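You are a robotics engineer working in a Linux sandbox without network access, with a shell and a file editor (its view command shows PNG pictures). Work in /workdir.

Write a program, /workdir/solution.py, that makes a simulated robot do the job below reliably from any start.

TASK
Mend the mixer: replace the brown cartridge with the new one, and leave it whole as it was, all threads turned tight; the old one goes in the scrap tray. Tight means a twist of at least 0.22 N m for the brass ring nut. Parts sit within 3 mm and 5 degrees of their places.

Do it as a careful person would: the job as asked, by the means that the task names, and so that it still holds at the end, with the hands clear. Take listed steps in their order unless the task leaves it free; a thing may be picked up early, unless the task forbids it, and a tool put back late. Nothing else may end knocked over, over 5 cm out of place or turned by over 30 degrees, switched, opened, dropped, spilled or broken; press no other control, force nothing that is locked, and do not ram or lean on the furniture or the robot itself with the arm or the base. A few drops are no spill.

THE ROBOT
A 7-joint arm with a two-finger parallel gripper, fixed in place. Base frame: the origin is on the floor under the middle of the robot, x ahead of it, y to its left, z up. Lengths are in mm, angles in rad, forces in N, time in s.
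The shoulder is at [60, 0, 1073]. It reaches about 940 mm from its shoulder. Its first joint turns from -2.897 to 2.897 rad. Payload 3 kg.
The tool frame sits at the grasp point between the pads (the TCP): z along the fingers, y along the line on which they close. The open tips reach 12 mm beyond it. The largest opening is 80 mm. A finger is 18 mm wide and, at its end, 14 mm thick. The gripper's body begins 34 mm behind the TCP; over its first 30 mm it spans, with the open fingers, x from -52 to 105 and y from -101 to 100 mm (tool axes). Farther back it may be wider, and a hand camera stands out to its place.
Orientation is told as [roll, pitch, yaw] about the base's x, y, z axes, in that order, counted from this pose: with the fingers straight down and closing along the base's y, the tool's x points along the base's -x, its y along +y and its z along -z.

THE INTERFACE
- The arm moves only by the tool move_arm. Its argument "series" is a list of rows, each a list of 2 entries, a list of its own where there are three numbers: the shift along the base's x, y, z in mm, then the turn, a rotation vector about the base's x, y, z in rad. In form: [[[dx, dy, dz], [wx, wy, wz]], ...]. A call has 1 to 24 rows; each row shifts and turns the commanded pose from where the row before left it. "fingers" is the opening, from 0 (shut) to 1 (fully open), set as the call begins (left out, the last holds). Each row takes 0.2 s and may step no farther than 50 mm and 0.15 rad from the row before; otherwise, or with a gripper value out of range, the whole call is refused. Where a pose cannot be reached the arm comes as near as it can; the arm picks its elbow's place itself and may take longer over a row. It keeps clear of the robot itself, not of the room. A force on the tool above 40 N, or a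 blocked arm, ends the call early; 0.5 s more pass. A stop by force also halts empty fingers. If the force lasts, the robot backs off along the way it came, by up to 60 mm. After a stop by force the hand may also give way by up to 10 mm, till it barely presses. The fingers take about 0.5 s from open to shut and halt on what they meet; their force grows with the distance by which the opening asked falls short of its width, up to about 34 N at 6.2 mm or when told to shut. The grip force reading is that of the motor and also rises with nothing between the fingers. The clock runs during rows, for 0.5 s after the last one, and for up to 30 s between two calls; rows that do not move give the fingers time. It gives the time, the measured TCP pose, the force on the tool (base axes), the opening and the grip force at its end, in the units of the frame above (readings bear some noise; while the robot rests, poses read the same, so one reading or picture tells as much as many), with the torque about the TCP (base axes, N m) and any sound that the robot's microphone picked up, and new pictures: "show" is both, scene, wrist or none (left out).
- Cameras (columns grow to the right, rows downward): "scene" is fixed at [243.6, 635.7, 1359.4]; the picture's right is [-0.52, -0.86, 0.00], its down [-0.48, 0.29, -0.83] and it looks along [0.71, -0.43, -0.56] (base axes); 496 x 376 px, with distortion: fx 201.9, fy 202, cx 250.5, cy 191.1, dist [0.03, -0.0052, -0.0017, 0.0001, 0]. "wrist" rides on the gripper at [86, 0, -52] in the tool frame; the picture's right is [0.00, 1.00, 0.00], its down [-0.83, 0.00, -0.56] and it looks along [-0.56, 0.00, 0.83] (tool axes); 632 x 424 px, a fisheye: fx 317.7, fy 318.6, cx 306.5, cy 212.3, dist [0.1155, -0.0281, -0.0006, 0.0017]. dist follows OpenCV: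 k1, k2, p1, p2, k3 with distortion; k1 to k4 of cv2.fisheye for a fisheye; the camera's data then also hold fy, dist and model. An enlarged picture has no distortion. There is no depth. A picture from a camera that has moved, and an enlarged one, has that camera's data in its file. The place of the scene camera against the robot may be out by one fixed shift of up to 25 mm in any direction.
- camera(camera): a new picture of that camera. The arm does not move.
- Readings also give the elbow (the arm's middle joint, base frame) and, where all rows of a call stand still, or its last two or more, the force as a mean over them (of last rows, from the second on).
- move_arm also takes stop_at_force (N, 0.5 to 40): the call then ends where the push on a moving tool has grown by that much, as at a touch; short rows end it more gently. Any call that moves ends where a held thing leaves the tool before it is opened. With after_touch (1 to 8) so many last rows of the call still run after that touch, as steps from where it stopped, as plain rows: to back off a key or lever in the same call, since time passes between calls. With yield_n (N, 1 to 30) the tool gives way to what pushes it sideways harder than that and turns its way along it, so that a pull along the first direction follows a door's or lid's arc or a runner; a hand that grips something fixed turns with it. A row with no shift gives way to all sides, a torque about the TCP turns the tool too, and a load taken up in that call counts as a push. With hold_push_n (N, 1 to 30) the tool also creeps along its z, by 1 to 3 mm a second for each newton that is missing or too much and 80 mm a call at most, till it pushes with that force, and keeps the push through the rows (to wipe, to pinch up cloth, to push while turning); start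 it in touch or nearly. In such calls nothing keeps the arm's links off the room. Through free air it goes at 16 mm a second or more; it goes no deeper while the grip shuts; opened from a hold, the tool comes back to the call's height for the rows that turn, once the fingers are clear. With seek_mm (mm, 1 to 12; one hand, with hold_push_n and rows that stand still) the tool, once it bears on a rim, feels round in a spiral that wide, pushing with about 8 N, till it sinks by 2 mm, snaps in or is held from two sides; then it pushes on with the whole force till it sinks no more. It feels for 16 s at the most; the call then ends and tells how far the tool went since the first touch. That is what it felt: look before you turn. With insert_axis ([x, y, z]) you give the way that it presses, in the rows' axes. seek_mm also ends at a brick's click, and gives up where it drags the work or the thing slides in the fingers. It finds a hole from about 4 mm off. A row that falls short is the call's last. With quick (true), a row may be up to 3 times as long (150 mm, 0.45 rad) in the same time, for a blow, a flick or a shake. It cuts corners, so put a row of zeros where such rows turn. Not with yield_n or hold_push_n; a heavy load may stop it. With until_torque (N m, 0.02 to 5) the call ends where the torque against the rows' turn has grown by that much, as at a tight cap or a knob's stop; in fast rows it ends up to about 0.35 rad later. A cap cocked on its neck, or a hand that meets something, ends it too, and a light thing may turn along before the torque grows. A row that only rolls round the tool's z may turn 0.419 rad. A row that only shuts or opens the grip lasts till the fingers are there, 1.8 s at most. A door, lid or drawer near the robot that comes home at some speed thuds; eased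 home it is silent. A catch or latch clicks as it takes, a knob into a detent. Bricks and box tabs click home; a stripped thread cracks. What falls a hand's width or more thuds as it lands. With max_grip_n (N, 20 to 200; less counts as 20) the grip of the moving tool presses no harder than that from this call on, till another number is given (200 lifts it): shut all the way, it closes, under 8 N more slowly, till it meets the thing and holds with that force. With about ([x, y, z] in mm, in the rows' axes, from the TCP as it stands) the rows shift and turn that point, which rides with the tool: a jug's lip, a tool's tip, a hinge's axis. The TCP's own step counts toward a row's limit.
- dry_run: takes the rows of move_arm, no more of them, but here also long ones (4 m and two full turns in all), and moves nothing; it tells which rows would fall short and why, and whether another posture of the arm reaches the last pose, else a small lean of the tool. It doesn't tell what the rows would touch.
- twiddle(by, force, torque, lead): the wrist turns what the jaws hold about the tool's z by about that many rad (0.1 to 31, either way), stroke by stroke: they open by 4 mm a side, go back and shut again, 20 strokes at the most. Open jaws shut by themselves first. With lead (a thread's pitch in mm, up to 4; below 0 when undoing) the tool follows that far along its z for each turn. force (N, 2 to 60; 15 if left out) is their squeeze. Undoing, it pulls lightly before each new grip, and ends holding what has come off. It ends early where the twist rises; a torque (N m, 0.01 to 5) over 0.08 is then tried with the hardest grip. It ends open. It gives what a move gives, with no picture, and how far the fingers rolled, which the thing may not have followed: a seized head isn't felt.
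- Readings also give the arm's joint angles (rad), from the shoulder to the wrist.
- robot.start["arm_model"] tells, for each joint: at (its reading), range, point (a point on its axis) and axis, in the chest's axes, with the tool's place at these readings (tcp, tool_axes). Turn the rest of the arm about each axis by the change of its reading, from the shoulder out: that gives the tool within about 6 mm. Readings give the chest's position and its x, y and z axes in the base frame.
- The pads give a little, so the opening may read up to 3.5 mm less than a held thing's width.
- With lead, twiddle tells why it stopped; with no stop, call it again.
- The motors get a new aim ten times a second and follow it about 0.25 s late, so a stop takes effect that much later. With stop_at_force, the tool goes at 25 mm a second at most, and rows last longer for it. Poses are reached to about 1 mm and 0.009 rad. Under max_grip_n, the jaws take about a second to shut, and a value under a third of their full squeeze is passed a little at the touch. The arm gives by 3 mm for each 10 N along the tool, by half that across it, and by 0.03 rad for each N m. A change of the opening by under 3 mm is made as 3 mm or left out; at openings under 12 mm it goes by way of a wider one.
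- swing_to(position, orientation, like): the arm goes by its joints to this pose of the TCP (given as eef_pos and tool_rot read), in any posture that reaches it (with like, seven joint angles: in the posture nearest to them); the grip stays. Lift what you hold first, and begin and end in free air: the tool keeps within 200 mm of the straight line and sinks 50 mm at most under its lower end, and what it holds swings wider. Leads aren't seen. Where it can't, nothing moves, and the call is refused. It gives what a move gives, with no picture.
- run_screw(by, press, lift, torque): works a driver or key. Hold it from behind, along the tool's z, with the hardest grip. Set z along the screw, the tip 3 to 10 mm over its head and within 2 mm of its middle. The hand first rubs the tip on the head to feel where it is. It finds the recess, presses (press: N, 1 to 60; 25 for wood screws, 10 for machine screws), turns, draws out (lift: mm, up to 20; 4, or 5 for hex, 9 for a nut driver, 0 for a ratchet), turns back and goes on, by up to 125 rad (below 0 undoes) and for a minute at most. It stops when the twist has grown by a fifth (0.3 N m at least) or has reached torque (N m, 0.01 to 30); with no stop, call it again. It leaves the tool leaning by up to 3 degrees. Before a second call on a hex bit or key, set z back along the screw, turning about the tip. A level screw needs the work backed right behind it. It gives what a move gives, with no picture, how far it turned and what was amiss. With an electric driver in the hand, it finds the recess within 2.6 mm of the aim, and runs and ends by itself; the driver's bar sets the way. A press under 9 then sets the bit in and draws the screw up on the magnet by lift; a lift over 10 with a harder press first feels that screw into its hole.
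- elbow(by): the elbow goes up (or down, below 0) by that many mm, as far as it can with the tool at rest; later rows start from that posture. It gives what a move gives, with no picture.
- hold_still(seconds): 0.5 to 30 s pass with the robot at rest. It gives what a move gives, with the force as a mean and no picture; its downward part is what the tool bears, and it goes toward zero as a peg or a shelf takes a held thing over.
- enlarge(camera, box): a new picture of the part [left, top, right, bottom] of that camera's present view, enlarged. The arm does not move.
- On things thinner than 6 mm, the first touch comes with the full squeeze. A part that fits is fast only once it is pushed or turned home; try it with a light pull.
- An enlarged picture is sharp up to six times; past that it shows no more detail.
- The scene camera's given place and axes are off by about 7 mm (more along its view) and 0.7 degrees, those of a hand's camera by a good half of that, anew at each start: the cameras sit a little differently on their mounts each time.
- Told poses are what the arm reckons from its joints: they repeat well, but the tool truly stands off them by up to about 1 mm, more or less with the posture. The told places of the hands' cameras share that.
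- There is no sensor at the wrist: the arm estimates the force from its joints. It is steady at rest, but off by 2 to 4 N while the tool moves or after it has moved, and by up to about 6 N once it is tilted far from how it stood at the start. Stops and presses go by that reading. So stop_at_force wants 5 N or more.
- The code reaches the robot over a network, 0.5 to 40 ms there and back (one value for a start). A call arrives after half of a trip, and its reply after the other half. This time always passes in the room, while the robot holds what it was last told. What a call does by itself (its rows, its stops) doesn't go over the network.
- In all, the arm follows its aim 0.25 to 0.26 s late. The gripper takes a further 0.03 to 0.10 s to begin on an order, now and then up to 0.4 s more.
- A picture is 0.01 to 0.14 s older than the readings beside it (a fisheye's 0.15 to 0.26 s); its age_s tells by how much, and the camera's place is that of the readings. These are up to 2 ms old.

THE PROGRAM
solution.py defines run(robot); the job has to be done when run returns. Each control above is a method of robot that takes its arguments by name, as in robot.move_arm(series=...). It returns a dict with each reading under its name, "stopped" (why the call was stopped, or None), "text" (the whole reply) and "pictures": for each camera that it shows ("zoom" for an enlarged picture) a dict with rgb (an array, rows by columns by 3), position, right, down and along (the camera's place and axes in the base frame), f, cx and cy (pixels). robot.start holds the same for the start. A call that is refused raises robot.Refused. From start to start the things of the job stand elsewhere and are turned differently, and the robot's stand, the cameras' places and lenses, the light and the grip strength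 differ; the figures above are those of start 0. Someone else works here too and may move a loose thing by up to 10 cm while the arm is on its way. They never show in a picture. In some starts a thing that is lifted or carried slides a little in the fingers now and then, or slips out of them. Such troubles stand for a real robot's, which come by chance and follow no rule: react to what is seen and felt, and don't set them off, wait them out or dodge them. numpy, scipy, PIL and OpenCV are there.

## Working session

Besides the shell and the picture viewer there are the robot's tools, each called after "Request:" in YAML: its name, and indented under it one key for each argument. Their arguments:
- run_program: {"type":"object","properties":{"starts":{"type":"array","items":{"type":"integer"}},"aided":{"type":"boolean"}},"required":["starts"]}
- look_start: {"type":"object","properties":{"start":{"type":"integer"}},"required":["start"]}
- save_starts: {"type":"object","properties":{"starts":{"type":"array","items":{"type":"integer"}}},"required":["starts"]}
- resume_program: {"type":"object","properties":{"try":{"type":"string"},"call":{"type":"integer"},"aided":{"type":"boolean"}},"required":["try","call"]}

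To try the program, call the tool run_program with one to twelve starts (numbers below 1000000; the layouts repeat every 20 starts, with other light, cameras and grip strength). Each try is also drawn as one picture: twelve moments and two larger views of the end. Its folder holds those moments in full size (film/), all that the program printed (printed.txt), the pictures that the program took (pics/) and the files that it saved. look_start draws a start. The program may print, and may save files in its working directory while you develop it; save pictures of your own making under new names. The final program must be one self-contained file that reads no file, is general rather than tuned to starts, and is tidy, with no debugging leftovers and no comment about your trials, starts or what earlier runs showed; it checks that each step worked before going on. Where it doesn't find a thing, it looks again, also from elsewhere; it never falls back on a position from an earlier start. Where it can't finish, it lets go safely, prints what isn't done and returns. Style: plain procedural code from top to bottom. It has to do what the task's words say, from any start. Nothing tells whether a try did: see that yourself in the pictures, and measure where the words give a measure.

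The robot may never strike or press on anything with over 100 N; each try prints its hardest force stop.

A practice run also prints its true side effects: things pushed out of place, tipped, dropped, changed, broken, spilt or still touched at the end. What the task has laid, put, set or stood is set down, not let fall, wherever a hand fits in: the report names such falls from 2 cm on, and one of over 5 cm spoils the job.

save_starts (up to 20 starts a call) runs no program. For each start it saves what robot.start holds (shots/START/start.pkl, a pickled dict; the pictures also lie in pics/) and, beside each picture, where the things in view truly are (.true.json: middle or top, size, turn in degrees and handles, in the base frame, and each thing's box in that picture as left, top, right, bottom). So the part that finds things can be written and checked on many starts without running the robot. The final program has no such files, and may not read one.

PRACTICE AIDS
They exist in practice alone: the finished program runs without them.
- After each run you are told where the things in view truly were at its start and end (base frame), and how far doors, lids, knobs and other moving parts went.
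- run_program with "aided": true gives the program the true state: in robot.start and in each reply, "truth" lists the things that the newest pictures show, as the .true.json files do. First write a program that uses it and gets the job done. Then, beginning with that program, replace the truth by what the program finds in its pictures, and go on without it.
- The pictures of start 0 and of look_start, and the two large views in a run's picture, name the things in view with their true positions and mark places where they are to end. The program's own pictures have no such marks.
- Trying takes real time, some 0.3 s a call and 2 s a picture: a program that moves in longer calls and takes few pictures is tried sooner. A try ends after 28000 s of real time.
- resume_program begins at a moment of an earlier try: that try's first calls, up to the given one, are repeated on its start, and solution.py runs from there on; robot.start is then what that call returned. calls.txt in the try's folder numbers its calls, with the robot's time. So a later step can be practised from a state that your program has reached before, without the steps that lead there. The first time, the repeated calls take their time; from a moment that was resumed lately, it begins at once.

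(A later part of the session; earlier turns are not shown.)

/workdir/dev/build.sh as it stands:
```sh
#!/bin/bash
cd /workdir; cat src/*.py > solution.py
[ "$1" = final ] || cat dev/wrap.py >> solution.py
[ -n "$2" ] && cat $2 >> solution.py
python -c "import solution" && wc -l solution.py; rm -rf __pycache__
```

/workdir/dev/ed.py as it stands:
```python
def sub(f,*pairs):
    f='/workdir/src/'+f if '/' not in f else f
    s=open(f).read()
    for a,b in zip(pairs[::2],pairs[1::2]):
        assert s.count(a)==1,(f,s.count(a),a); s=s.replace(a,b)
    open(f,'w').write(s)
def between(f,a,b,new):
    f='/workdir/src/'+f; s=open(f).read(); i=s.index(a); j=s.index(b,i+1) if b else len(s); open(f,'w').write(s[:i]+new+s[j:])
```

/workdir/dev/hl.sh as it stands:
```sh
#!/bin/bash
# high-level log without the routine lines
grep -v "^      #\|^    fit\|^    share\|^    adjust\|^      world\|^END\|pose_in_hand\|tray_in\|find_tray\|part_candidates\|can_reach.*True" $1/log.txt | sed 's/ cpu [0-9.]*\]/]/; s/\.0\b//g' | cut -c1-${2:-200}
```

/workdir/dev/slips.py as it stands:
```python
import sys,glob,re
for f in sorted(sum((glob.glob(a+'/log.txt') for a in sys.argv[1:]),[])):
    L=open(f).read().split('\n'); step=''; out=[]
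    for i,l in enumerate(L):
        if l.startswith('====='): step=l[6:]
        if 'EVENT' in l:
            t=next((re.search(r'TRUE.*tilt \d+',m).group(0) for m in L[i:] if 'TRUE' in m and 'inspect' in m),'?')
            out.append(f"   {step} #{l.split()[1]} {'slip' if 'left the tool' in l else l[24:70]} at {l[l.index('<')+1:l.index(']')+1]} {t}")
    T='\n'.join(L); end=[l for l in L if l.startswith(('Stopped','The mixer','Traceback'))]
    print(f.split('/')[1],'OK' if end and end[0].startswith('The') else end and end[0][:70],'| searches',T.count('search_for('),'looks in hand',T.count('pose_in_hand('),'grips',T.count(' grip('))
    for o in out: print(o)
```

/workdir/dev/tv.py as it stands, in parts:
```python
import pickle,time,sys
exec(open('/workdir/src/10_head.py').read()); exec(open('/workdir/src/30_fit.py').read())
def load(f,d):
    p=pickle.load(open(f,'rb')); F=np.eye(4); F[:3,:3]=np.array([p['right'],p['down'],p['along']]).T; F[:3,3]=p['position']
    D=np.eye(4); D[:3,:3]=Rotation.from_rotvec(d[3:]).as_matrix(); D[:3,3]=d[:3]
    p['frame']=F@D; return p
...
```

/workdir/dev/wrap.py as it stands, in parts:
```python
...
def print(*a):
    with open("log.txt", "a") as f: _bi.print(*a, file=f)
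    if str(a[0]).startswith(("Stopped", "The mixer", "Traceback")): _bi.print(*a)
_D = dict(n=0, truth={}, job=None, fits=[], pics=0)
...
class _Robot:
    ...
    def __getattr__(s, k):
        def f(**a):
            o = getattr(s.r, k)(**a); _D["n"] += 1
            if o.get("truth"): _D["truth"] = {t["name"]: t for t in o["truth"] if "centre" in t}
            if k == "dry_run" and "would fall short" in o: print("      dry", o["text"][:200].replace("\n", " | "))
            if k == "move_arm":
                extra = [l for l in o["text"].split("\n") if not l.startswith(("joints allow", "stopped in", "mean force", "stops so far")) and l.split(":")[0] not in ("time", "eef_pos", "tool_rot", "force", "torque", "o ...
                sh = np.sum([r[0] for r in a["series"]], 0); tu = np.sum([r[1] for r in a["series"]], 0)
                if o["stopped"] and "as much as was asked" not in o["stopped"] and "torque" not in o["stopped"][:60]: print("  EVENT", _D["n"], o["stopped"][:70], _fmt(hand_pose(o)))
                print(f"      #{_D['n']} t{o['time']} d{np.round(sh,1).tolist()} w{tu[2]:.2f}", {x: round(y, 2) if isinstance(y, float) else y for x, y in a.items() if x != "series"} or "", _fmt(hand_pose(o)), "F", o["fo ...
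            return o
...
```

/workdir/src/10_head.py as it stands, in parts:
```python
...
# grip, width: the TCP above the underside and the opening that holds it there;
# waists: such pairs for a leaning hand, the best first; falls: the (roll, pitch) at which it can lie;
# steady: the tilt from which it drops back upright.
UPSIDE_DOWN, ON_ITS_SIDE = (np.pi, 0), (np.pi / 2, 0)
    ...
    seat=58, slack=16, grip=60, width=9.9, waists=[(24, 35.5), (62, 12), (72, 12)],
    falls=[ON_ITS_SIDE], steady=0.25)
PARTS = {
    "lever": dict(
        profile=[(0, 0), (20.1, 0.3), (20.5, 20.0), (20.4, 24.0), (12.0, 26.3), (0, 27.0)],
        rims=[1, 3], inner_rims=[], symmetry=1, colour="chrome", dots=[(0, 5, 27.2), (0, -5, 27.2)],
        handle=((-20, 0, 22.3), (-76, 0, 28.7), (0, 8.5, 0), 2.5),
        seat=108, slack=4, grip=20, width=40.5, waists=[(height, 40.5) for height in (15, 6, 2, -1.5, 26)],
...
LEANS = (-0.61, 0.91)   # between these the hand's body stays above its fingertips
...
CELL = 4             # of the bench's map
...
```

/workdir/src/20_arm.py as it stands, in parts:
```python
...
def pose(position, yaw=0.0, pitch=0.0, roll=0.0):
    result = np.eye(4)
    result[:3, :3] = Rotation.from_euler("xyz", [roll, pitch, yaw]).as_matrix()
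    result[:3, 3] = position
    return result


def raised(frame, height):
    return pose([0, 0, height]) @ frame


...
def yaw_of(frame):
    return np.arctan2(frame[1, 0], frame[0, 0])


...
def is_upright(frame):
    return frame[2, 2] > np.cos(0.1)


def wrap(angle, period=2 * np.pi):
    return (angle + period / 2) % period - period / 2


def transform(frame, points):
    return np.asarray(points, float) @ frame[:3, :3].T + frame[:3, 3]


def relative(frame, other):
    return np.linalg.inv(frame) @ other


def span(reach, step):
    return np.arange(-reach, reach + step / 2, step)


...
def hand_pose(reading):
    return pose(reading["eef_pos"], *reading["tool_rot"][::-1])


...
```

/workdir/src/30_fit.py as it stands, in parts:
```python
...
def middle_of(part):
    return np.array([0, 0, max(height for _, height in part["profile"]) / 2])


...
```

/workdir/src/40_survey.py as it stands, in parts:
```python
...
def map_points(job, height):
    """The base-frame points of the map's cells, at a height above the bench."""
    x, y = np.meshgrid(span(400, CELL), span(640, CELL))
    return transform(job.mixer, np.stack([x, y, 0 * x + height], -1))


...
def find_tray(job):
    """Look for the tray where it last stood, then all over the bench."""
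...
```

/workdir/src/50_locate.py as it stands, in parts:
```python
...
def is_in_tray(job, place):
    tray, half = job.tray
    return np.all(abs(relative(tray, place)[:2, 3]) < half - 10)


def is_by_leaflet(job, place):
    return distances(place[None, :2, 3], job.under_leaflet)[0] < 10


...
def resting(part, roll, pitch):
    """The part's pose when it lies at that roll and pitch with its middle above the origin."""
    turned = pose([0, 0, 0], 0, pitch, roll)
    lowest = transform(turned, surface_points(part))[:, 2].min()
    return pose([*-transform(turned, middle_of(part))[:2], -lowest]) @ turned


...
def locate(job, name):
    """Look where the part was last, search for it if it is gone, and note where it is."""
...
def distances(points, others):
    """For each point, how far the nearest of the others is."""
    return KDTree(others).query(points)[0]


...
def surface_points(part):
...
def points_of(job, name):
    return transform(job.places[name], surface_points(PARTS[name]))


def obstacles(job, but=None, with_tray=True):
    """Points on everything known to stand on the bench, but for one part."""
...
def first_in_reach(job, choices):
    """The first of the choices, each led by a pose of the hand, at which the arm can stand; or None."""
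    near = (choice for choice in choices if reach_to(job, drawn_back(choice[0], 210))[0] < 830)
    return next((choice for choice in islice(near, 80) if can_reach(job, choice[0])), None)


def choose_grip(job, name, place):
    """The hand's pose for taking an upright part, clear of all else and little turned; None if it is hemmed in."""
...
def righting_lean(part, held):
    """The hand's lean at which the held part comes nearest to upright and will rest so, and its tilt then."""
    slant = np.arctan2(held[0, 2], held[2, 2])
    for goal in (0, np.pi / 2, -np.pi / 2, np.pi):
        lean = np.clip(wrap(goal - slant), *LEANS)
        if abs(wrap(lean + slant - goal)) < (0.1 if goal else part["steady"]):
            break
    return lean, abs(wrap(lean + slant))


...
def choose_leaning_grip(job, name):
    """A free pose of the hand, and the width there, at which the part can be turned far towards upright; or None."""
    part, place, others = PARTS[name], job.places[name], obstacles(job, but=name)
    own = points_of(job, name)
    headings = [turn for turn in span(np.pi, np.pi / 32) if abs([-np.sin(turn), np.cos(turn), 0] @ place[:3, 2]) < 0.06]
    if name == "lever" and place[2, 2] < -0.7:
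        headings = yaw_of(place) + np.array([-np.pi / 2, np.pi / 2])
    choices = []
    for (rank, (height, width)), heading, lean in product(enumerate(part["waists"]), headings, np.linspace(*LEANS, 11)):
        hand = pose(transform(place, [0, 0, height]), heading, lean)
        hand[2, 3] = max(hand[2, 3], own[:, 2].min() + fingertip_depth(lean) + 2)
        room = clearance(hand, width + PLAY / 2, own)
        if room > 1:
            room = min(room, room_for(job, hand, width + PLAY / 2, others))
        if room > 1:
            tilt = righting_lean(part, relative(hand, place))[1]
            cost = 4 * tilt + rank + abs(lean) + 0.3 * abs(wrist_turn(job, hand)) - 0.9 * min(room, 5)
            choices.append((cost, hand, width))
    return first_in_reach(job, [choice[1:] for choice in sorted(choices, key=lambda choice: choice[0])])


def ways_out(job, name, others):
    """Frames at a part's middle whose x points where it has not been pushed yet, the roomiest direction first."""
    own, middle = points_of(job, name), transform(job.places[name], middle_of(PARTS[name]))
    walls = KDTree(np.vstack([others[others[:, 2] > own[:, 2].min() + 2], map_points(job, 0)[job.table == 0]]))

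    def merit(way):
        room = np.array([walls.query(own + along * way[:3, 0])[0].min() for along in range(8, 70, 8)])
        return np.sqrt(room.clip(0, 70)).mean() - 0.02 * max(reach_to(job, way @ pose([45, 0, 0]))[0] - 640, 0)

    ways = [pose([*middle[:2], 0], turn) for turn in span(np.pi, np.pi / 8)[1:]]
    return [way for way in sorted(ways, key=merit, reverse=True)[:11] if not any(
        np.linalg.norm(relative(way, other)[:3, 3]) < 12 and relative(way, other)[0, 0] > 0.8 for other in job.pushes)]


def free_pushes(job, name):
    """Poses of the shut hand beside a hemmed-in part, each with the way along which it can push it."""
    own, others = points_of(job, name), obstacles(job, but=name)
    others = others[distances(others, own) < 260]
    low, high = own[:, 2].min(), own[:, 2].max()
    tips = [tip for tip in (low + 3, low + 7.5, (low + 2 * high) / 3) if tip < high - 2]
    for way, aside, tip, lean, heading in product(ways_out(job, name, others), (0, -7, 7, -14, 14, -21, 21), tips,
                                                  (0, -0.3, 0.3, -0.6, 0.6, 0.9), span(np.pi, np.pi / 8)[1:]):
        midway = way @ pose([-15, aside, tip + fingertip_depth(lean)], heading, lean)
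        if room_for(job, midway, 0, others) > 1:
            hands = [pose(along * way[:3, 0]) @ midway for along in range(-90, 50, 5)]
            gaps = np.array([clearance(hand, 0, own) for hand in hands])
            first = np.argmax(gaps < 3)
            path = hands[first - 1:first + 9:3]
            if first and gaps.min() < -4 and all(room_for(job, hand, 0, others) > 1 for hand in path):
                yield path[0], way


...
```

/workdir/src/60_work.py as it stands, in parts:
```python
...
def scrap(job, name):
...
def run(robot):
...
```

View /tmp/m.png

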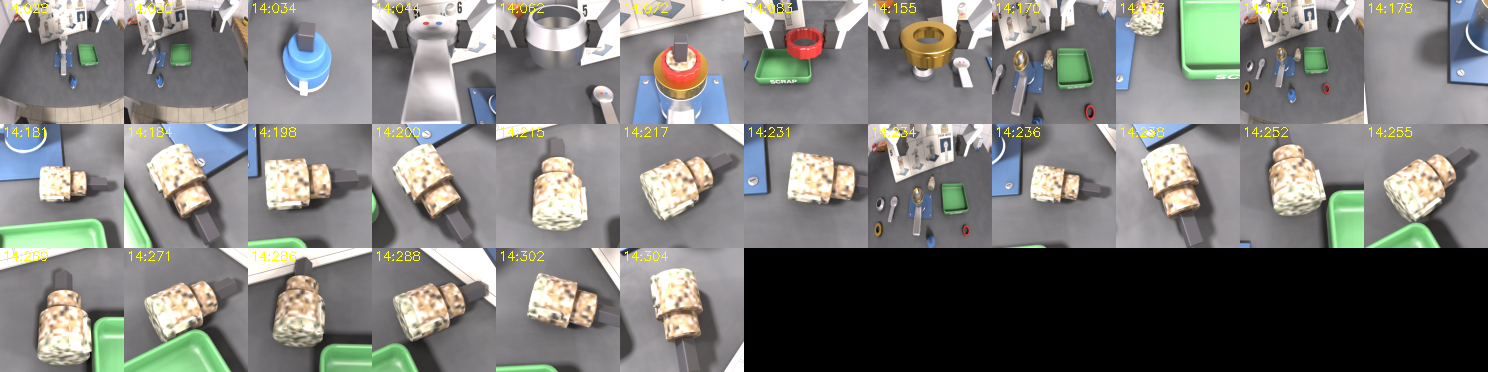

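```bash
cd /workdir && cat > dev/x_res.py <<'EOF'

_set_right = set_right
def set_right(job, name):
    _pk.dump({k: v for k, v in vars(job).items() if k != "robot"}, open(f"sr_{_D['n']}.pkl", "wb"))
    return _set_right(job, name)
EOF
dev/build.sh dev dev/x_res.py
```

```text
1424 solution.py
```

Request:
run_program:
  starts: [2014]
  aided: true

```text
start 2014: the program ran to its end; ended at 641 s after 345 calls; force stops 0; side effects: none; picture: runs/043_start2014/film.png
truly, at the start (base frame, mm): cartridge middle [469.0, 107.0, 774.0], turned 127.0 degrees; chrome dome middle [514.0, 231.0, 830.0], turned -45.0 degrees; chrome lever middle [494.0, 211.0, 864.0], turned -45.0 degrees; scrap tray top [649.0, 123.0, 744.0], turned -43.0 degrees; tap leaflet middle [691.0, 417.0, 873.0], turned -26.0 degrees
truly, at the end (base frame, mm): chrome dome middle [514.0, 231.0, 830.0], turned -45.0 degrees; chrome lever middle [494.0, 211.0, 864.0], turned -45.0 degrees; brown cartridge middle [651.0, 124.0, 778.0], turned -78.0 degrees; scrap tray top [649.0, 123.0, 744.0], turned -43.0 degrees; scrap tray middle [649.0, 123.0, 753.0], turned -43.0 degrees; tap leaflet middle [691.0, 417.0, 873.0], turned -26.0 degrees
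The mixer is mended and the old cartridge is in the scrap tray.
```

```bash
cd /workdir && ls runs/043_start2014/job_* && cat >> dev/x_res.py <<'EOF'

def _run(robot):
    import glob
    fs = sorted(glob.glob("/workdir/runs/043_start2014/job_*.pkl"), key=lambda f: int(f.split("_")[-1][:-4]))
    job = SimpleNamespace(**_pk.load(open(fs[4], "rb")))
    job.robot, job.reading, job.aim = robot, robot.start, hand_pose(robot.start)
    _D["job"] = job
    job.bore_is_free, job.slipped_at = True, job.aim
    job.tray = find_tray(job)
    locate(job, "old cartridge")
    scrap(job, "old cartridge")
EOF
dev/build.sh dev dev/x_res.py
```

```text
runs/043_start2014/job_135.pkl
runs/043_start2014/job_155.pkl
runs/043_start2014/job_196.pkl
runs/043_start2014/job_274.pkl
runs/043_start2014/job_29.pkl
runs/043_start2014/job_293.pkl
runs/043_start2014/job_318.pkl
runs/043_start2014/job_343.pkl
runs/043_start2014/job_42.pkl
runs/043_start2014/job_55.pkl
runs/043_start2014/job_71.pkl
1435 solution.py
```

Request:
resume_program:
  try: "042_start2014"
  call: 135
  aided: true

```text
start 2014: the program ran to its end; ended at 805 s after 259 calls; force stops 0; side effects: none; picture: runs/044_start2014/film.png
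truly, at the start (base frame, mm): cartridge middle [469.0, 107.0, 774.0], turned 127.0 degrees; chrome dome middle [514.0, 231.0, 830.0], turned -45.0 degrees; chrome lever middle [494.0, 211.0, 864.0], turned -45.0 degrees; scrap tray top [649.0, 123.0, 744.0], turned -43.0 degrees; tap leaflet middle [691.0, 417.0, 873.0], turned -26.0 degrees
truly, at the end (base frame, mm): cartridge middle [469.0, 107.0, 774.0], turned 127.0 degrees; red limit ring middle [605.0, 5.0, 745.0], turned -45.0 degrees; brass ring nut middle [277.0, 311.0, 748.0], turned -100.0 degrees; chrome dome middle [333.0, 390.0, 756.0], turned -45.0 degrees; chrome lever middle [374.0, 321.0, 756.0], turned -33.0 degrees; brown cartridge middle [648.0, 82.0, 778.0], turned -172.0 degrees; scrap tray top [651.0, 83.0, 744.0], turned -29.0 degrees; scrap tray middle [651.0, 83.0, 753.0], turned -29.0 degrees; tap leaflet middle [691.0, 417.0, 873.0], turned -26.0 degrees
```

```bash
cd /workdir && dev/hl.sh runs/044_start2014 400 | awk '/EVENT|first_in_reach|locate|=====|  grip|set_down|Stopped|Trace|Error/' | sed -E 's/([0-9])\.[0-9]+/\1/g; s/, / /g; s/^ +//; s/old cartridge/oc/' | cut -c1-125; grep find_tray runs/044_start2014/log.txt | cut -c1-100; grep "^      #" runs/044_start2014/log.txt | grep "stop_at_force': 12" | sed -E 's/([0-9])\.[0-9]+/\1/g; s/, / /g; s/^ +//; s/stopped in//; s/: the force.*//' | cut -c1-150
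```

```text
EVENT 1 stopped in row 4: the held thing left the tool; the commanded pose is  <[-18 -110 174] [0 0 0]>
locate(oc) -> <[34 -91 17] [90 0 106]> TRUE [66 -84 -8] yaw 16 tilt 90 [#11]
===== scrap oc
first_in_reach() -> None [#11]
first_in_reach() -> (<[6 -84 35] [0 0 112]> <[56 -84 -739] [0 0 0]>) [#12]
locate(oc) -> <[69 -88 17] [90 0 109]> TRUE [100 -79 -8] yaw 20 tilt 90 [#24]
first_in_reach() -> None [#24]
first_in_reach() -> (<[58 -57 38] [0 34 -112]> <[91 -81 -739] [0 0 -45]>) [#25]
locate(oc) -> <[86 -114 17] [90 0 102]> TRUE [119 -109 -8] yaw 12 tilt 90 [#39]
first_in_reach() -> None [#39]
first_in_reach() -> (<[126 -150 15] [0 0 22]> <[109 -109 -739] [0 0 112]>) [#40]
locate(oc) -> <[72 -79 17] [90 0 108]> TRUE [106 -70 -0] yaw -161 tilt 90 [#52]
first_in_reach() -> None [#52]
first_in_reach() -> (<[139 -85 37] [0 -17 45]> <[94 -71 -739] [0 0 -180]>) [#53]
locate(oc) -> <[45 -74 17] [90 0 104]> TRUE [81 -67 -2] yaw -166 tilt 90 [#71]
first_in_reach() -> None [#71]
first_in_reach() -> (<[22 -49 38] [0 34 -112]> <[68 -68 -739] [0 0 -22]>) [#72]
locate(oc) -> <[64 -92 17] [90 0 108]> TRUE [99 -83 -2] yaw -162 tilt 90 [#87]
first_in_reach() -> None [#87]
first_in_reach() -> (<[132 -92 37] [0 -17 45]> <[87 -85 -739] [0 0 -180]>) [#88]
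locate(oc) -> <[29 -102 17] [90 0 121]> TRUE [60 -85 -2] yaw -149 tilt 90 [#102]
first_in_reach() -> None [#102]
first_in_reach() -> (<[94 -90 37] [-0 -17 90]> <[49 -90 -739] [0 0 -180]>) [#103]
locate(oc) -> <[9 -116 17] [90 0 151]> TRUE [27 -85 -2] yaw -119 tilt 90 [#117]
first_in_reach() -> None [#117]
first_in_reach() -> (<[-24 -95 35] [0 0 112]> <[20 -95 -739] [0 0 0]>) [#118]
locate(oc) -> <[41 -122 17] [90 0 147]> TRUE [61 -92 -2] yaw -122 tilt 90 [#130]
first_in_reach() -> None [#130]
first_in_reach() -> (<[-1 -102 15] [0 0 90]> <[53 -102 -739] [0 0 0]>) [#131]
locate(oc) -> <[86 -133 17] [90 0 158]> TRUE [98 -104 -8] yaw 68 tilt 90 [#143]
first_in_reach() -> (<[95 -111 17] [-0 -0 67]> 35) [#144]
grip(oc <[95 -111 17] [-0 -0 67]> 35 11) -> True [#148]
EVENT 151 stopped in row 8: the held thing left the tool; the commanded pose is  <[24 139 165] [-0 -0 92]>
set_down(oc <[-50 428 17] [90 0 -144]> <[-24 -0 0] [90 -0 90]>) -> False [#152]
locate(oc) -> <[-21 134 17] [90 0 -29]> TRUE [-40 102 -0] yaw 60 tilt 90 [#163]
locate(lever) -> <[-8 168 0] [0 0 11]> TRUE [-8 167 0] yaw 12 tilt 0 [#170]
first_in_reach() -> None [#170]
first_in_reach() -> (<[22 137 15] [0 0 -90]> <[-32 114 -739] [0 0 -157]>) [#171]
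locate(oc) -> <[-49 138 17] [90 0 -25]> TRUE [-65 107 -8] yaw -115 tilt 90 [#187]
locate(lever) -> <[-8 168 0] [0 0 12]> TRUE [-8 167 0] yaw 12 tilt 0 [#190]
first_in_reach() -> (<[-59 116 17] [-0 -0 -112]> 35) [#191]
grip(oc <[-59 116 17] [-0 -0 -112]> 35 11) -> True [#195]
set_down(oc <[-51 427 17] [90 -0 -148]> <[-24 1 0] [90 0 87]>) -> True [#204]
locate(oc) -> <[-51 428 17] [90 -0 -145]> TRUE [-69 455 -7] yaw 124 tilt 90 [#209]
first_in_reach() -> (<[-65 448 17] [0 -26 -56]> 35) [#212]
grip(oc <[-65 448 17] [0 -26 -56]> 35 11) -> True [#217]
set_down(oc <[-50 435 2] [11 0 32]> <[21 0 -10] [63 0 -89]>) -> True [#228]
locate(oc) -> <[-49 436 0] [0 0 32]> TRUE [-49 436 0] yaw -116 tilt 0 [#232]
grip(oc <[-49 436 60] [0 0 -26]> 9) -> True [#242]
set_down(oc <[-7 -201 4] [8 0 -126]> <[4 0 -60] [8 0 -90]>) -> True [#253]
locate(oc) -> <[-9 -199 4] [0 0 -126]> TRUE [-10 -199 4] yaw -127 tilt 0 [#258]
  find_tray() -> (<[18.0, -200.0, 0.0] [0.0, 0.0, 0.0]>, [56.0, 66.0]) [#2 cpu 0.1]
  find_tray() -> (<[-7.1, -201.2, 0.0] [0.0, 0.0, 15.9]>, [56.39, 67.66]) [#246 cpu 0.0]
  find_tray() -> (<[-6.9, -201.7, 0.0] [0.0, 0.0, 15.9]>, [56.39, 67.66]) [#255 cpu 0.0]
#16 t294 d[31 31 0] w0 {'stop_at_force': 12} <[52 -84 35] [-0 -0 112]> F [1 -0 -0] Tz 0 o 0 31  
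#30 t328 d[45 0 0] w0 {'stop_at_force': 12} <[91 -88 38] [-0 34 -112]> F [2 -0 -1] Tz 0 o 0 30  
#44 t356 d[-41 17 0] w0 {'stop_at_force': 12} <[108 -109 15] [0 0 22]> F [1 0 -2] Tz 0 o 0 22  
#58 t390 d[-31 -31 0] w0 {'stop_at_force': 12} <[93 -85 38] [0 -17 44]> F [1 0 -3] Tz 0 o 0 30  
#78 t435 d[41 17 0] w-0 {'stop_at_force': 12} <[64 -66 38] [-0 34 -112]> F [1 -0 -1] Tz 0 o 0 30  
#93 t467 d[-31 -31 0] w-0 {'stop_at_force': 12} <[86 -92 38] [0 -17 44]> F [2 -0 -1] Tz 0 o 0 30  
#108 t496 d[-31 -31 0] w0 {'stop_at_force': 12} <[49 -90 37] [0 -17 90]> F [1 -0 -0] Tz 0 o 0 29  
#122 t524 d[31 31 0] w0 {'stop_at_force': 12} <[21 -95 34] [0 0 112]> F [0 0 -1] Tz 0 o 0 31  
#135 t549 d[31 31 0] w0 {'stop_at_force': 12} <[44 -101 14] [0 -0 90]> F [0 -0 -0] Tz -0 o 0 31  
#147 t572 d[-0 0 -40] w-0 {'stop_at_force': 12} <[95 -111 17] [0 -0 67]> F [0 0 0] Tz 0 o 46 0  
#175 t634 d[-17 -41 0] w0 {'stop_at_force': 12} <[-19 119 14] [-0 -0 -90]> F [0 0 -1] Tz -0 o 0 29  
#194 t672 d[0 0 -40] w-0 {'stop_at_force': 12} <[-58 115 17] [0 -0 -112]> F [1 -0 -2] Tz 0 o 46 0  
#216 t718 d[16 -3 -36] w-0 {'stop_at_force': 12} <[-65 448 16] [-0 -26 -56]> F [1 -0 0] Tz 0 o 46 0  
#241 t776 d[-0 0 -39] w-0 {'stop_at_force': 12} <[-49 436 60] [-0 0 -26]> F [1 0 -0] Tz 0 o 32 0  
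```

```bash
cd /workdir && nproc && head -5 dev/lib.py && cat > dev/t_push.py <<'EOF'
# offline: kinematic model of pushing; how many pushes until a grip is free
import sys,glob,pickle,time,re,os
from multiprocessing import Pool
src=sys.argv[1]
exec(''.join(open(f).read() for f in sorted(glob.glob(src+'/*.py'))))
can_reach=lambda *a: True
RUNS=sorted(glob.glob('/workdir/runs/038_start1[01]*'))+sorted(glob.glob('/workdir/runs/037_start9*'))
RUNS=[r for r in RUNS if len(glob.glob(r+'/job_*.pkl'))>8]
def load(run,k):
    fs=sorted(glob.glob(f'{run}/job_*.pkl'),key=lambda f:int(f.split('_')[-1][:-4])); return SimpleNamespace(**pickle.load(open(fs[k],'rb')))
STAGE={'lever':0,'dome':1,'ring':2,'nut':3,'old cartridge':4}
def lay(job,name,xy,fall,yaw):
    floor=job.mixer@pose([*xy,6*(abs(xy[0])<45 and abs(xy[1])<60)],yaw)
    return floor@resting(PARTS[name],*fall) if fall else floor
def gap(job,name,place,others):
    own=transform(place,surface_points(PARTS[name]))
    o=others[others[:,2]>own[:,2].min()+1]
    return distances(own,o).min()
def case(i):
    r=np.random.default_rng(i); name=list(STAGE)[[0,1,2,3,4,4][i%6]]; run=RUNS[(i//6)%len(RUNS)]
    job=load(run,STAGE[name]); job.pushes=[]; job.missed_grips=[]
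    others=obstacles(job,name); part=PARTS[name]
    falls=[ON_ITS_SIDE] if 'cartridge' in name else [None]+part['falls'][:1]+[None]+part['falls']
    while True:
        xy=r.uniform(-150,150,2); fall=falls[r.integers(len(falls))]; yaw=r.uniform(-3.14,3.14)
        place=lay(job,name,xy,fall,yaw)
        if 40<np.hypot(*xy)<150 and gap(job,name,place,others)>4.5 and not is_in_tray(job,pose(transform(place,middle_of(part)))) and not is_by_leaflet(job,place): break
    path=[xy.round().astype(int).tolist()]; t=time.process_time(); res='many'
    for n in range(12):
        job.places[name]=place
        if (is_upright(place) and choose_grip(job,name,place) is not None) or choose_leaning_grip(job,name) is not None: res='ok'; break
        c=first_in_reach(job,free_pushes(job,name))
        if c is None: res='stuck'; break
        hand,way=c; job.pushes.append(way)
        d=relative(job.mixer,way)[:2,0]; a=r.normal(0,0.25); d=np.array([[np.cos(a),-np.sin(a)],[np.sin(a),np.cos(a)]])@d; w=r.normal(0,0.3)
        for s in range(10):
            for turn in (0,0.5,-0.5,0.9,-0.9):
                e=np.array([[np.cos(turn),-np.sin(turn)],[np.sin(turn),np.cos(turn)]])@d*3.7*np.cos(turn)
                p=lay(job,name,xy+e,fall,yaw+w/10)
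                if gap(job,name,p,others)>4: xy=xy+e; yaw+=w/10; place=p; break
        path.append(xy.round().astype(int).tolist())
    return dict(i=i,name=name,run=run[-3:],fall=fall and round(fall[0],1),res=res,n=n,path=path,cpu=time.process_time()-t)
if __name__=='__main__':
    N=int(sys.argv[2])
    with Pool(int(os.environ.get('P',4))) as p: R=p.map(case,range(N),1)
    pickle.dump(R,open(sys.argv[3],'wb'))
    for name in STAGE:
        S=[x for x in R if x['name']==name]
        print(name,len(S),'direct',sum(x['res']=='ok' and x['n']==0 for x in S),'pushed',sorted(x['n'] for x in S if x['res']=='ok' and x['n']),'stuck',sum(x['res']=='stuck' for x in S),'many',sum(x['res']=='many' for x in S))
    print('cpu',round(sum(x['cpu'] for x in R)))
EOF
time OMP_NUM_THREADS=1 OPENBLAS_NUM_THREADS=1 P=$(nproc) timeout 570 python dev/t_push.py src 120 /tmp/push_a.pkl
```

```text
2
import pickle,glob,time,sys,os
src=''.join(open(f).read() for f in sorted(glob.glob('/workdir/src/*.py'))); exec(src)
def loadp(run,i):
    p=pickle.load(open(f'{run}/p{i:03d}.pkl','rb')); p['rgb']=np.ascontiguousarray(cv2.imread(f'{run}/p{i:03d}.png')[::-1,::-1,::-1]); return p
def ids(run): return sorted(int(os.path.basename(f)[1:-4]) for f in glob.glob(f'{run}/p[0-9]*.pkl'))
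real	9m30.007s
user	0m0.264s
sys	0m0.059s
```

```bash
cd /workdir && pkill -f t_push.py; python - <<'EOF'
exec(open('dev/ed.py').read())
sub('/workdir/dev/t_push.py',"R=p.map(case,range(N),1)","\n        R=[]\n        for x in p.imap_unordered(case,range(N),1):\n            R.append(x); print(x,file=open(sys.argv[3]+'.txt','a'))")
EOF
rm -f /tmp/push_a.pkl.txt; cp -r src /tmp/src_a; OMP_NUM_THREADS=1 OPENBLAS_NUM_THREADS=1 P=2 python dev/t_push.py /tmp/src_a 120 /tmp/push_a.pkl
```

```text
lever 20 direct 11 pushed [1, 1, 1, 1, 1, 2] stuck 3 many 0
dome 20 direct 12 pushed [1, 1, 1, 1, 2, 3] stuck 2 many 0
ring 20 direct 8 pushed [1, 1, 2, 2, 4] stuck 6 many 1
nut 20 direct 14 pushed [1, 2] stuck 3 many 1
old cartridge 40 direct 17 pushed [1, 1, 1, 1, 1, 1, 1, 2, 2, 3, 3, 4, 4, 6, 9, 11] stuck 5 many 2
cpu 788
```

```bash
cd /workdir && cat > dev/t_push_show.py <<'EOF'
import pickle,sys
for x in sorted(pickle.load(open(sys.argv[1],'rb')),key=lambda x:(x['name'],x['i'])):
    if x['res']!='ok' or x['n']>5: print(x['i'],x['name'][:5],x['run'],x['fall'],x['res'],x['n'],str(x['path'][:3]+x['path'][3:][-1:]).replace(' ',''))
EOF
python dev/t_push_show.py /tmp/push_a.pkl; python dev/slips.py 'runs/0[23]*' 2>/dev/null | grep "slip at" | sed -E 's/.*(take_off|put_on|scrap) (.*) #.* TRUE \[([^,]*), ([^,]*),.*/\3 \4/' | awk '{r=sqrt($1*$1+$2*$2); n++; if (r<150) {m++; printf "(%d,%d) ", $1,$2}} END {print "\n", m, "of", n}'
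```

```text
13 dome 103 3.1 stuck 0 [[94,-1]]
91 dome t94 2.1 stuck 3 [[67,76],[89,106],[80,70],[96,71]]
18 lever 104 -1.5 stuck 1 [[38,41],[32,36]]
60 lever 112 None stuck 0 [[109,15]]
114 lever t98 3.1 stuck 0 [[32,44]]
9 nut 102 None stuck 0 [[111,-64]]
51 nut 110 3.1 stuck 1 [[86,-85],[72,-52]]
57 nut 111 1.6 stuck 0 [[107,75]]
75 nut t91 1.6 many 11 [[-30,50],[-45,59],[-45,59],[44,59]]
10 old c 102 1.6 many 11 [[5,-53],[42,-58],[45,-59],[45,-56]]
16 old c 103 1.6 stuck 5 [[91,-95],[75,-61],[100,-88],[83,-51]]
17 old c 103 1.6 stuck 2 [[104,-102],[101,-65],[99,-62]]
22 old c 104 1.6 many 11 [[-7,-51],[-44,-47],[-18,-59],[-24,-60]]
35 old c 106 1.6 ok 9 [[-14,122],[23,127],[54,108],[45,115]]
53 old c 110 1.6 ok 6 [[96,57],[85,22],[80,59],[71,-87]]
58 old c 111 1.6 stuck 10 [[-57,114],[-30,89],[5,101],[79,89]]
59 old c 111 1.6 ok 11 [[26,98],[60,84],[83,54],[81,128]]
77 old c t91 1.6 stuck 1 [[87,78],[93,69]]
107 old c t96 1.6 stuck 0 [[95,-81]]
14 ring 103 None stuck 0 [[42,15]]
26 ring 105 None stuck 0 [[94,15]]
32 ring 106 1.6 many 11 [[51,99],[16,110],[53,113],[44,132]]
74 ring t91 1.6 stuck 1 [[-43,-33],[-9,-46]]
92 ring t94 None stuck 0 [[-90,-1]]
98 ring t95 None stuck 0 [[-66,-29]]
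104 ring t96 None stuck 0 [[-26,43]]
(-96,112) (1,0) (-87,82) (-95,49) (-70,50) (-73,-30) 
 6 of 18
```

```bash
cd /workdir && python - <<'EOF'
exec(open('dev/ed.py').read())
between('50_locate.py','def ways_out(','def free_pushes(','''def ways_out(job, name, others):
    """Frames at a part's middle whose x points where it has not been pushed yet, the best way into the open first."""
    cells, middle = map_points(job, 0), transform(job.places[name], middle_of(PARTS[name]))
    heights, radius = others[:, 2] - job.mixer[2, 3], max(PARTS[name]["profile"])[0]
    walls = np.vstack([others[others[:, 2] > points_of(job, name)[:, 2].min() + 2], cells[job.table == 0]])
    room = distances(cells[..., :2], walls[:, :2]) - radius
    tolls = 1 + 40 * np.exp(-room / 5)
    is_open = (room > 25) & (distances(cells[..., :2], others[(heights > 45) & (heights < 140), :2]) > 105)
    to_go = np.where(is_open & (np.linalg.norm(cells[..., :2] - job.shoulder[:2], axis=2) < 740), 0, 1e6)
    for step in range(70):
        neighbours = ndimage.generate_binary_structure(2, 1 + step % 2)
        to_go = np.minimum(to_go, ndimage.minimum_filter(to_go, footprint=neighbours) + tolls)
    nearest_cell = KDTree(cells[..., :2].reshape(-1, 2))

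    def cost(way):
        path = nearest_cell.query(way[:2, 3] + np.outer(np.arange(CELL, 40, CELL), way[:2, 0]))[1]
        return tolls.flat[path].sum() + to_go.flat[path[-1]]

    ways = [pose([*middle[:2], 0], turn) for turn in span(np.pi, np.pi / 8)[1:]]
    return [way for way in sorted(ways, key=cost)[:11] if not any(
        np.linalg.norm(relative(way, other)[:3, 3]) < 12 and relative(way, other)[0, 0] > 0.8 for other in job.pushes)]


''')
sub('50_locate.py','''    return lean, abs(wrap(lean + slant))''','''    return lean, np.arccos(np.clip((pose([0, 0, 0], pitch=lean) @ held)[2, 2], -1, 1))''',
'''    headings = [turn for turn in span(np.pi, np.pi / 32) if abs([-np.sin(turn), np.cos(turn), 0] @ place[:3, 2]) < 0.06]
    if name == "lever" and place[2, 2] < -0.7:
        headings = yaw_of(place) + np.array([-np.pi / 2, np.pi / 2])
    choices = []
    for (rank, (height, width)), heading, lean in product(enumerate(part["waists"]), headings, np.linspace(*LEANS, 11)):
''','''    headings = [turn for turn in span(np.pi, np.pi / 32) if abs([-np.sin(turn), np.cos(turn), 0] @ place[:3, 2]) < 0.06]
    if name == "lever" and place[2, 2] < -0.7:
        headings = yaw_of(place) + np.array([-np.pi / 2, np.pi / 2])
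    grips, choices = list(product(enumerate(part["waists"]), headings)), []
    if "length" in part and abs(place[2, 2]) < 0.15:
        along = np.arctan2(place[1, 2], place[0, 2])
        grips += [((3, (part["length"] / 2, part["length"])), along + turn) for turn in (-np.pi / 2, np.pi / 2)]
    for ((rank, (height, width)), heading), lean in product(grips, np.linspace(*LEANS, 11)):
''')
sub('10_head.py','''    falls=[ON_ITS_SIDE], steady=0.25)''','''    length=68.4, falls=[ON_ITS_SIDE], steady=0.25)''',
'''# waists: such pairs for a leaning hand, the best first; falls: the (roll, pitch) at which it can lie;
# steady: the tilt from which it drops back upright.''','''# waists: such pairs for a leaning hand, the best first; length: for a grip from end to end;
# falls: the (roll, pitch) at which it can lie; steady: the tilt from which it drops back upright.''')
sub('/workdir/dev/t_push.py',"range(N),1)","[x['i'] for x in pickle.load(open('/tmp/push_a.pkl','rb')) if x['n'] or x['res']!='ok'] if N==0 else range(N) if N>0 else range(1000,1000-N),1)")
EOF
rm -rf /tmp/src_b /tmp/push_b*; cp -r src /tmp/src_b; OMP_NUM_THREADS=1 OPENBLAS_NUM_THREADS=1 P=2 python dev/t_push.py /tmp/src_b 0 /tmp/push_b.pkl; python dev/t_push_show.py /tmp/push_b.pkl
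```

```text
lever 9 direct 0 pushed [1, 1, 1, 1, 2, 5] stuck 3 many 0
dome 8 direct 0 pushed [1, 1, 1, 1, 3, 6] stuck 2 many 0
ring 12 direct 0 pushed [1, 1, 2, 3, 4, 4] stuck 6 many 0
nut 6 direct 0 pushed [1, 2] stuck 4 many 0
old cartridge 23 direct 5 pushed [1, 1, 1, 1, 2, 2, 3, 3, 3, 4, 5, 6, 7, 8] stuck 3 many 1
cpu 808
13 dome 103 3.1 stuck 0 [[94,-1]]
91 dome t94 2.1 stuck 3 [[67,76],[89,106],[80,70],[100,62]]
109 dome t97 1.6 ok 6 [[30,-92],[64,-106],[29,-95],[-104,-123]]
18 lever 104 -1.5 stuck 2 [[38,41],[45,46],[44,33]]
60 lever 112 None stuck 0 [[109,15]]
114 lever t98 3.1 stuck 0 [[32,44]]
9 nut 102 None stuck 0 [[111,-64]]
51 nut 110 3.1 stuck 1 [[86,-85],[84,-48]]
57 nut 111 1.6 stuck 0 [[107,75]]
75 nut t91 1.6 stuck 8 [[-30,50],[-22,60],[4,59],[43,60]]
10 old c 102 1.6 many 11 [[5,-53],[6,-60],[39,-58],[45,-59]]
16 old c 103 1.6 ok 7 [[91,-95],[116,-120],[91,-95],[71,-144]]
22 old c 104 1.6 stuck 7 [[-7,-51],[26,-58],[21,-59],[43,-49]]
59 old c 111 1.6 ok 8 [[26,98],[-11,98],[-40,103],[-123,62]]
77 old c t91 1.6 stuck 1 [[87,78],[93,69]]
82 old c t92 1.6 ok 6 [[89,-53],[99,-33],[77,-10],[79,129]]
107 old c t96 1.6 stuck 2 [[95,-81],[114,-110],[113,-107]]
14 ring 103 None stuck 0 [[42,15]]
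26 ring 105 None stuck 0 [[94,15]]
74 ring t91 1.6 stuck 1 [[-43,-33],[-9,-46]]
92 ring t94 None stuck 0 [[-90,-1]]
98 ring t95 None stuck 0 [[-66,-29]]
104 ring t96 None stuck 0 [[-26,43]]
```

```bash
cd /workdir && python - <<'EOF'
exec(open('dev/ed.py').read())
sub('/workdir/dev/t_push.py',"""def lay(job,name,xy,fall,yaw):
    floor=job.mixer@pose([*xy,6*(abs(xy[0])<45 and abs(xy[1])<60)],yaw)
    return floor@resting(PARTS[name],*fall) if fall else floor""","""def lay(job,name,xy,fall,yaw,was_on=False):
    floor=pose([*xy,0],yaw); p=floor@resting(PARTS[name],*fall) if fall else floor
    own=transform(p,surface_points(PARTS[name])); own=own[own[:,2]<7]
    on=(abs(xy[0])<45 and abs(xy[1])<60) or was_on and ((abs(own[:,0])<50)&(abs(own[:,1])<65)).any()
    return job.mixer@raised(p,6*on)""","p=lay(job,name,xy+e,fall,yaw+w/10)","p=lay(job,name,xy+e,fall,yaw+w/10,transform(place,surface_points(part))[:,2].min()>job.mixer[2,3]+3)")
import shutil,os
shutil.rmtree('/tmp/src_c',ignore_errors=True); shutil.copytree('src','/tmp/src_c')
a=open('/tmp/src_a/50_locate.py').read(); c=open('/tmp/src_c/50_locate.py').read()
f=lambda s: s[s.index('def ways_out('):s.index('def free_pushes(')]
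open('/tmp/src_c/50_locate.py','w').write(c.replace(f(c),f(a)))
EOF
export OMP_NUM_THREADS=1 OPENBLAS_NUM_THREADS=1 P=2; for v in b c; do python dev/t_push.py /tmp/src_$v -180 /tmp/push2_$v.pkl; done
```

```text
lever 30 direct 14 pushed [1, 1, 1, 1, 1, 1, 2, 2, 2, 2, 3] stuck 4 many 1
dome 30 direct 21 pushed [1, 1, 1, 1, 3, 3, 4] stuck 2 many 0
ring 30 direct 12 pushed [1, 1, 2, 3, 3, 3, 3, 4, 4, 4] stuck 8 many 0
nut 30 direct 18 pushed [1, 1, 1, 2, 2, 2, 3, 4, 4, 5] stuck 2 many 0
old cartridge 60 direct 26 pushed [1, 1, 1, 1, 1, 1, 1, 1, 1, 1, 1, 1, 1, 1, 1, 1, 1, 1, 2, 2, 2, 2, 2, 2, 2, 2, 3, 3, 4, 4, 4, 5, 5, 6] stuck 0 many 0
cpu 786
Still running in the background as job /tmp/bash_jobs.1000/f14fe835e632 (pid 10546).
```

```bash
cd /workdir && tail -6 /tmp/bash_jobs.1000/f14fe835e632/stdout; python dev/t_push_show.py /tmp/push2_b.pkl | cut -c1-60
```

```text
lever 30 direct 14 pushed [1, 1, 1, 1, 1, 1, 1, 2, 2, 2, 3] stuck 5 many 0
dome 30 direct 21 pushed [1, 1, 1, 1, 2, 3, 3, 3] stuck 1 many 0
ring 30 direct 12 pushed [1, 1, 1, 2, 3, 3, 3, 3, 3, 4, 5] stuck 7 many 0
nut 30 direct 18 pushed [1, 1, 1, 1, 1, 1, 2, 2, 2, 3, 4, 5] stuck 0 many 0
old cartridge 60 direct 26 pushed [1, 1, 1, 1, 1, 1, 1, 1, 1, 1, 1, 1, 1, 1, 1, 2, 2, 2, 2, 2, 2, 2, 2, 3, 3, 3, 3, 4, 4, 5, 5] stuck 2 many 1
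cpu 784
1015 dome 102 2.1 stuck 7 [[58,-56],[95,-56],[119,-78],[91,-
1069 dome 112 None stuck 0 [[98,26]]
1014 lever 102 None stuck 0 [[44,25]]
1020 lever 103 None stuck 0 [[74,55]]
1032 lever 105 0 stuck 0 [[30,-42]]
1038 lever 106 -1.5 many 11 [[95,-48],[96,-85],[93,-122],[79
1110 lever t96 -1.5 stuck 0 [[41,18]]
1005 nut t99 3.1 stuck 2 [[-99,50],[-90,74],[-76,40]]
1011 nut 101 3.1 stuck 1 [[-119,-31],[-88,-11]]
1067 old c 111 1.6 ok 6 [[-74,102],[-81,137],[-81,137],[-146
1004 ring t99 None stuck 0 [[36,101]]
1016 ring 102 None stuck 0 [[-82,-17]]
1034 ring 105 None stuck 0 [[103,-108]]
1118 ring t97 1.6 stuck 3 [[-36,108],[0,111],[29,87],[62,70]
1130 ring t99 None stuck 0 [[-84,-53]]
1136 ring 101 1.6 stuck 0 [[30,37]]
1166 ring 106 1.6 stuck 1 [[45,46],[79,32]]
1172 ring 108 None stuck 0 [[117,-44]]
```

```bash
cd /workdir && cp /tmp/src_c/50_locate.py src/50_locate.py && diff -r src dev/keep/src_040; dev/build.sh dev dev/x_res.py
```

```text
diff -r src/10_head.py dev/keep/src_040/10_head.py
24,25c24,25
< # waists: such pairs for a leaning hand, the best first; length: for a grip from end to end;
< # falls: the (roll, pitch) at which it can lie; steady: the tilt from which it drops back upright.
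---
> # waists: such pairs for a leaning hand, the best first; falls: the (roll, pitch) at which it can lie;
> # steady: the tilt from which it drops back upright.
33c33
<     length=68.4, falls=[ON_ITS_SIDE], steady=0.25)
---
>     falls=[ON_ITS_SIDE], steady=0.25)
diff -r src/50_locate.py dev/keep/src_040/50_locate.py
283c283
<     return lean, np.arccos(np.clip((pose([0, 0, 0], pitch=lean) @ held)[2, 2], -1, 1))
---
>     return lean, abs(wrap(lean + slant))
297,301c297,298
<     grips, choices = list(product(enumerate(part["waists"]), headings)), []
<     if "length" in part and abs(place[2, 2]) < 0.15:
<         along = np.arctan2(place[1, 2], place[0, 2])
<         grips += [((3, (part["length"] / 2, part["length"])), along + turn) for turn in (-np.pi / 2, np.pi / 2)]
<     for ((rank, (height, width)), heading), lean in product(grips, np.linspace(*LEANS, 11)):
---
>     choices = []
>     for (rank, (height, width)), heading, lean in product(enumerate(part["waists"]), headings, np.linspace(*LEANS, 11)):
1438 solution.py
```

Request:
resume_program:
  try: "042_start2014"
  call: 135
  aided: true

```text
start 2014: the program ran to its end; ended at 461 s after 97 calls; force stops 0; side effects: mixer worn was dropped, not set down; picture: runs/045_start2014/film.png
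truly, at the start (base frame, mm): cartridge middle [469.0, 107.0, 774.0], turned 127.0 degrees; chrome dome middle [514.0, 231.0, 830.0], turned -45.0 degrees; chrome lever middle [494.0, 211.0, 864.0], turned -45.0 degrees; scrap tray top [649.0, 123.0, 744.0], turned -43.0 degrees; tap leaflet middle [691.0, 417.0, 873.0], turned -26.0 degrees
truly, at the end (base frame, mm): cartridge middle [469.0, 107.0, 774.0], turned 127.0 degrees; red limit ring middle [605.0, 5.0, 745.0], turned -45.0 degrees; brass ring nut middle [277.0, 311.0, 748.0], turned -100.0 degrees; chrome dome middle [333.0, 390.0, 756.0], turned -45.0 degrees; chrome lever middle [392.0, 314.0, 756.0], turned -45.0 degrees; brown cartridge middle [650.0, 126.0, 778.0], turned 102.0 degrees; scrap tray top [653.0, 128.0, 744.0], turned -43.0 degrees; scrap tray middle [653.0, 128.0, 753.0], turned -43.0 degrees; tap leaflet middle [691.0, 417.0, 873.0], turned -26.0 degrees
```

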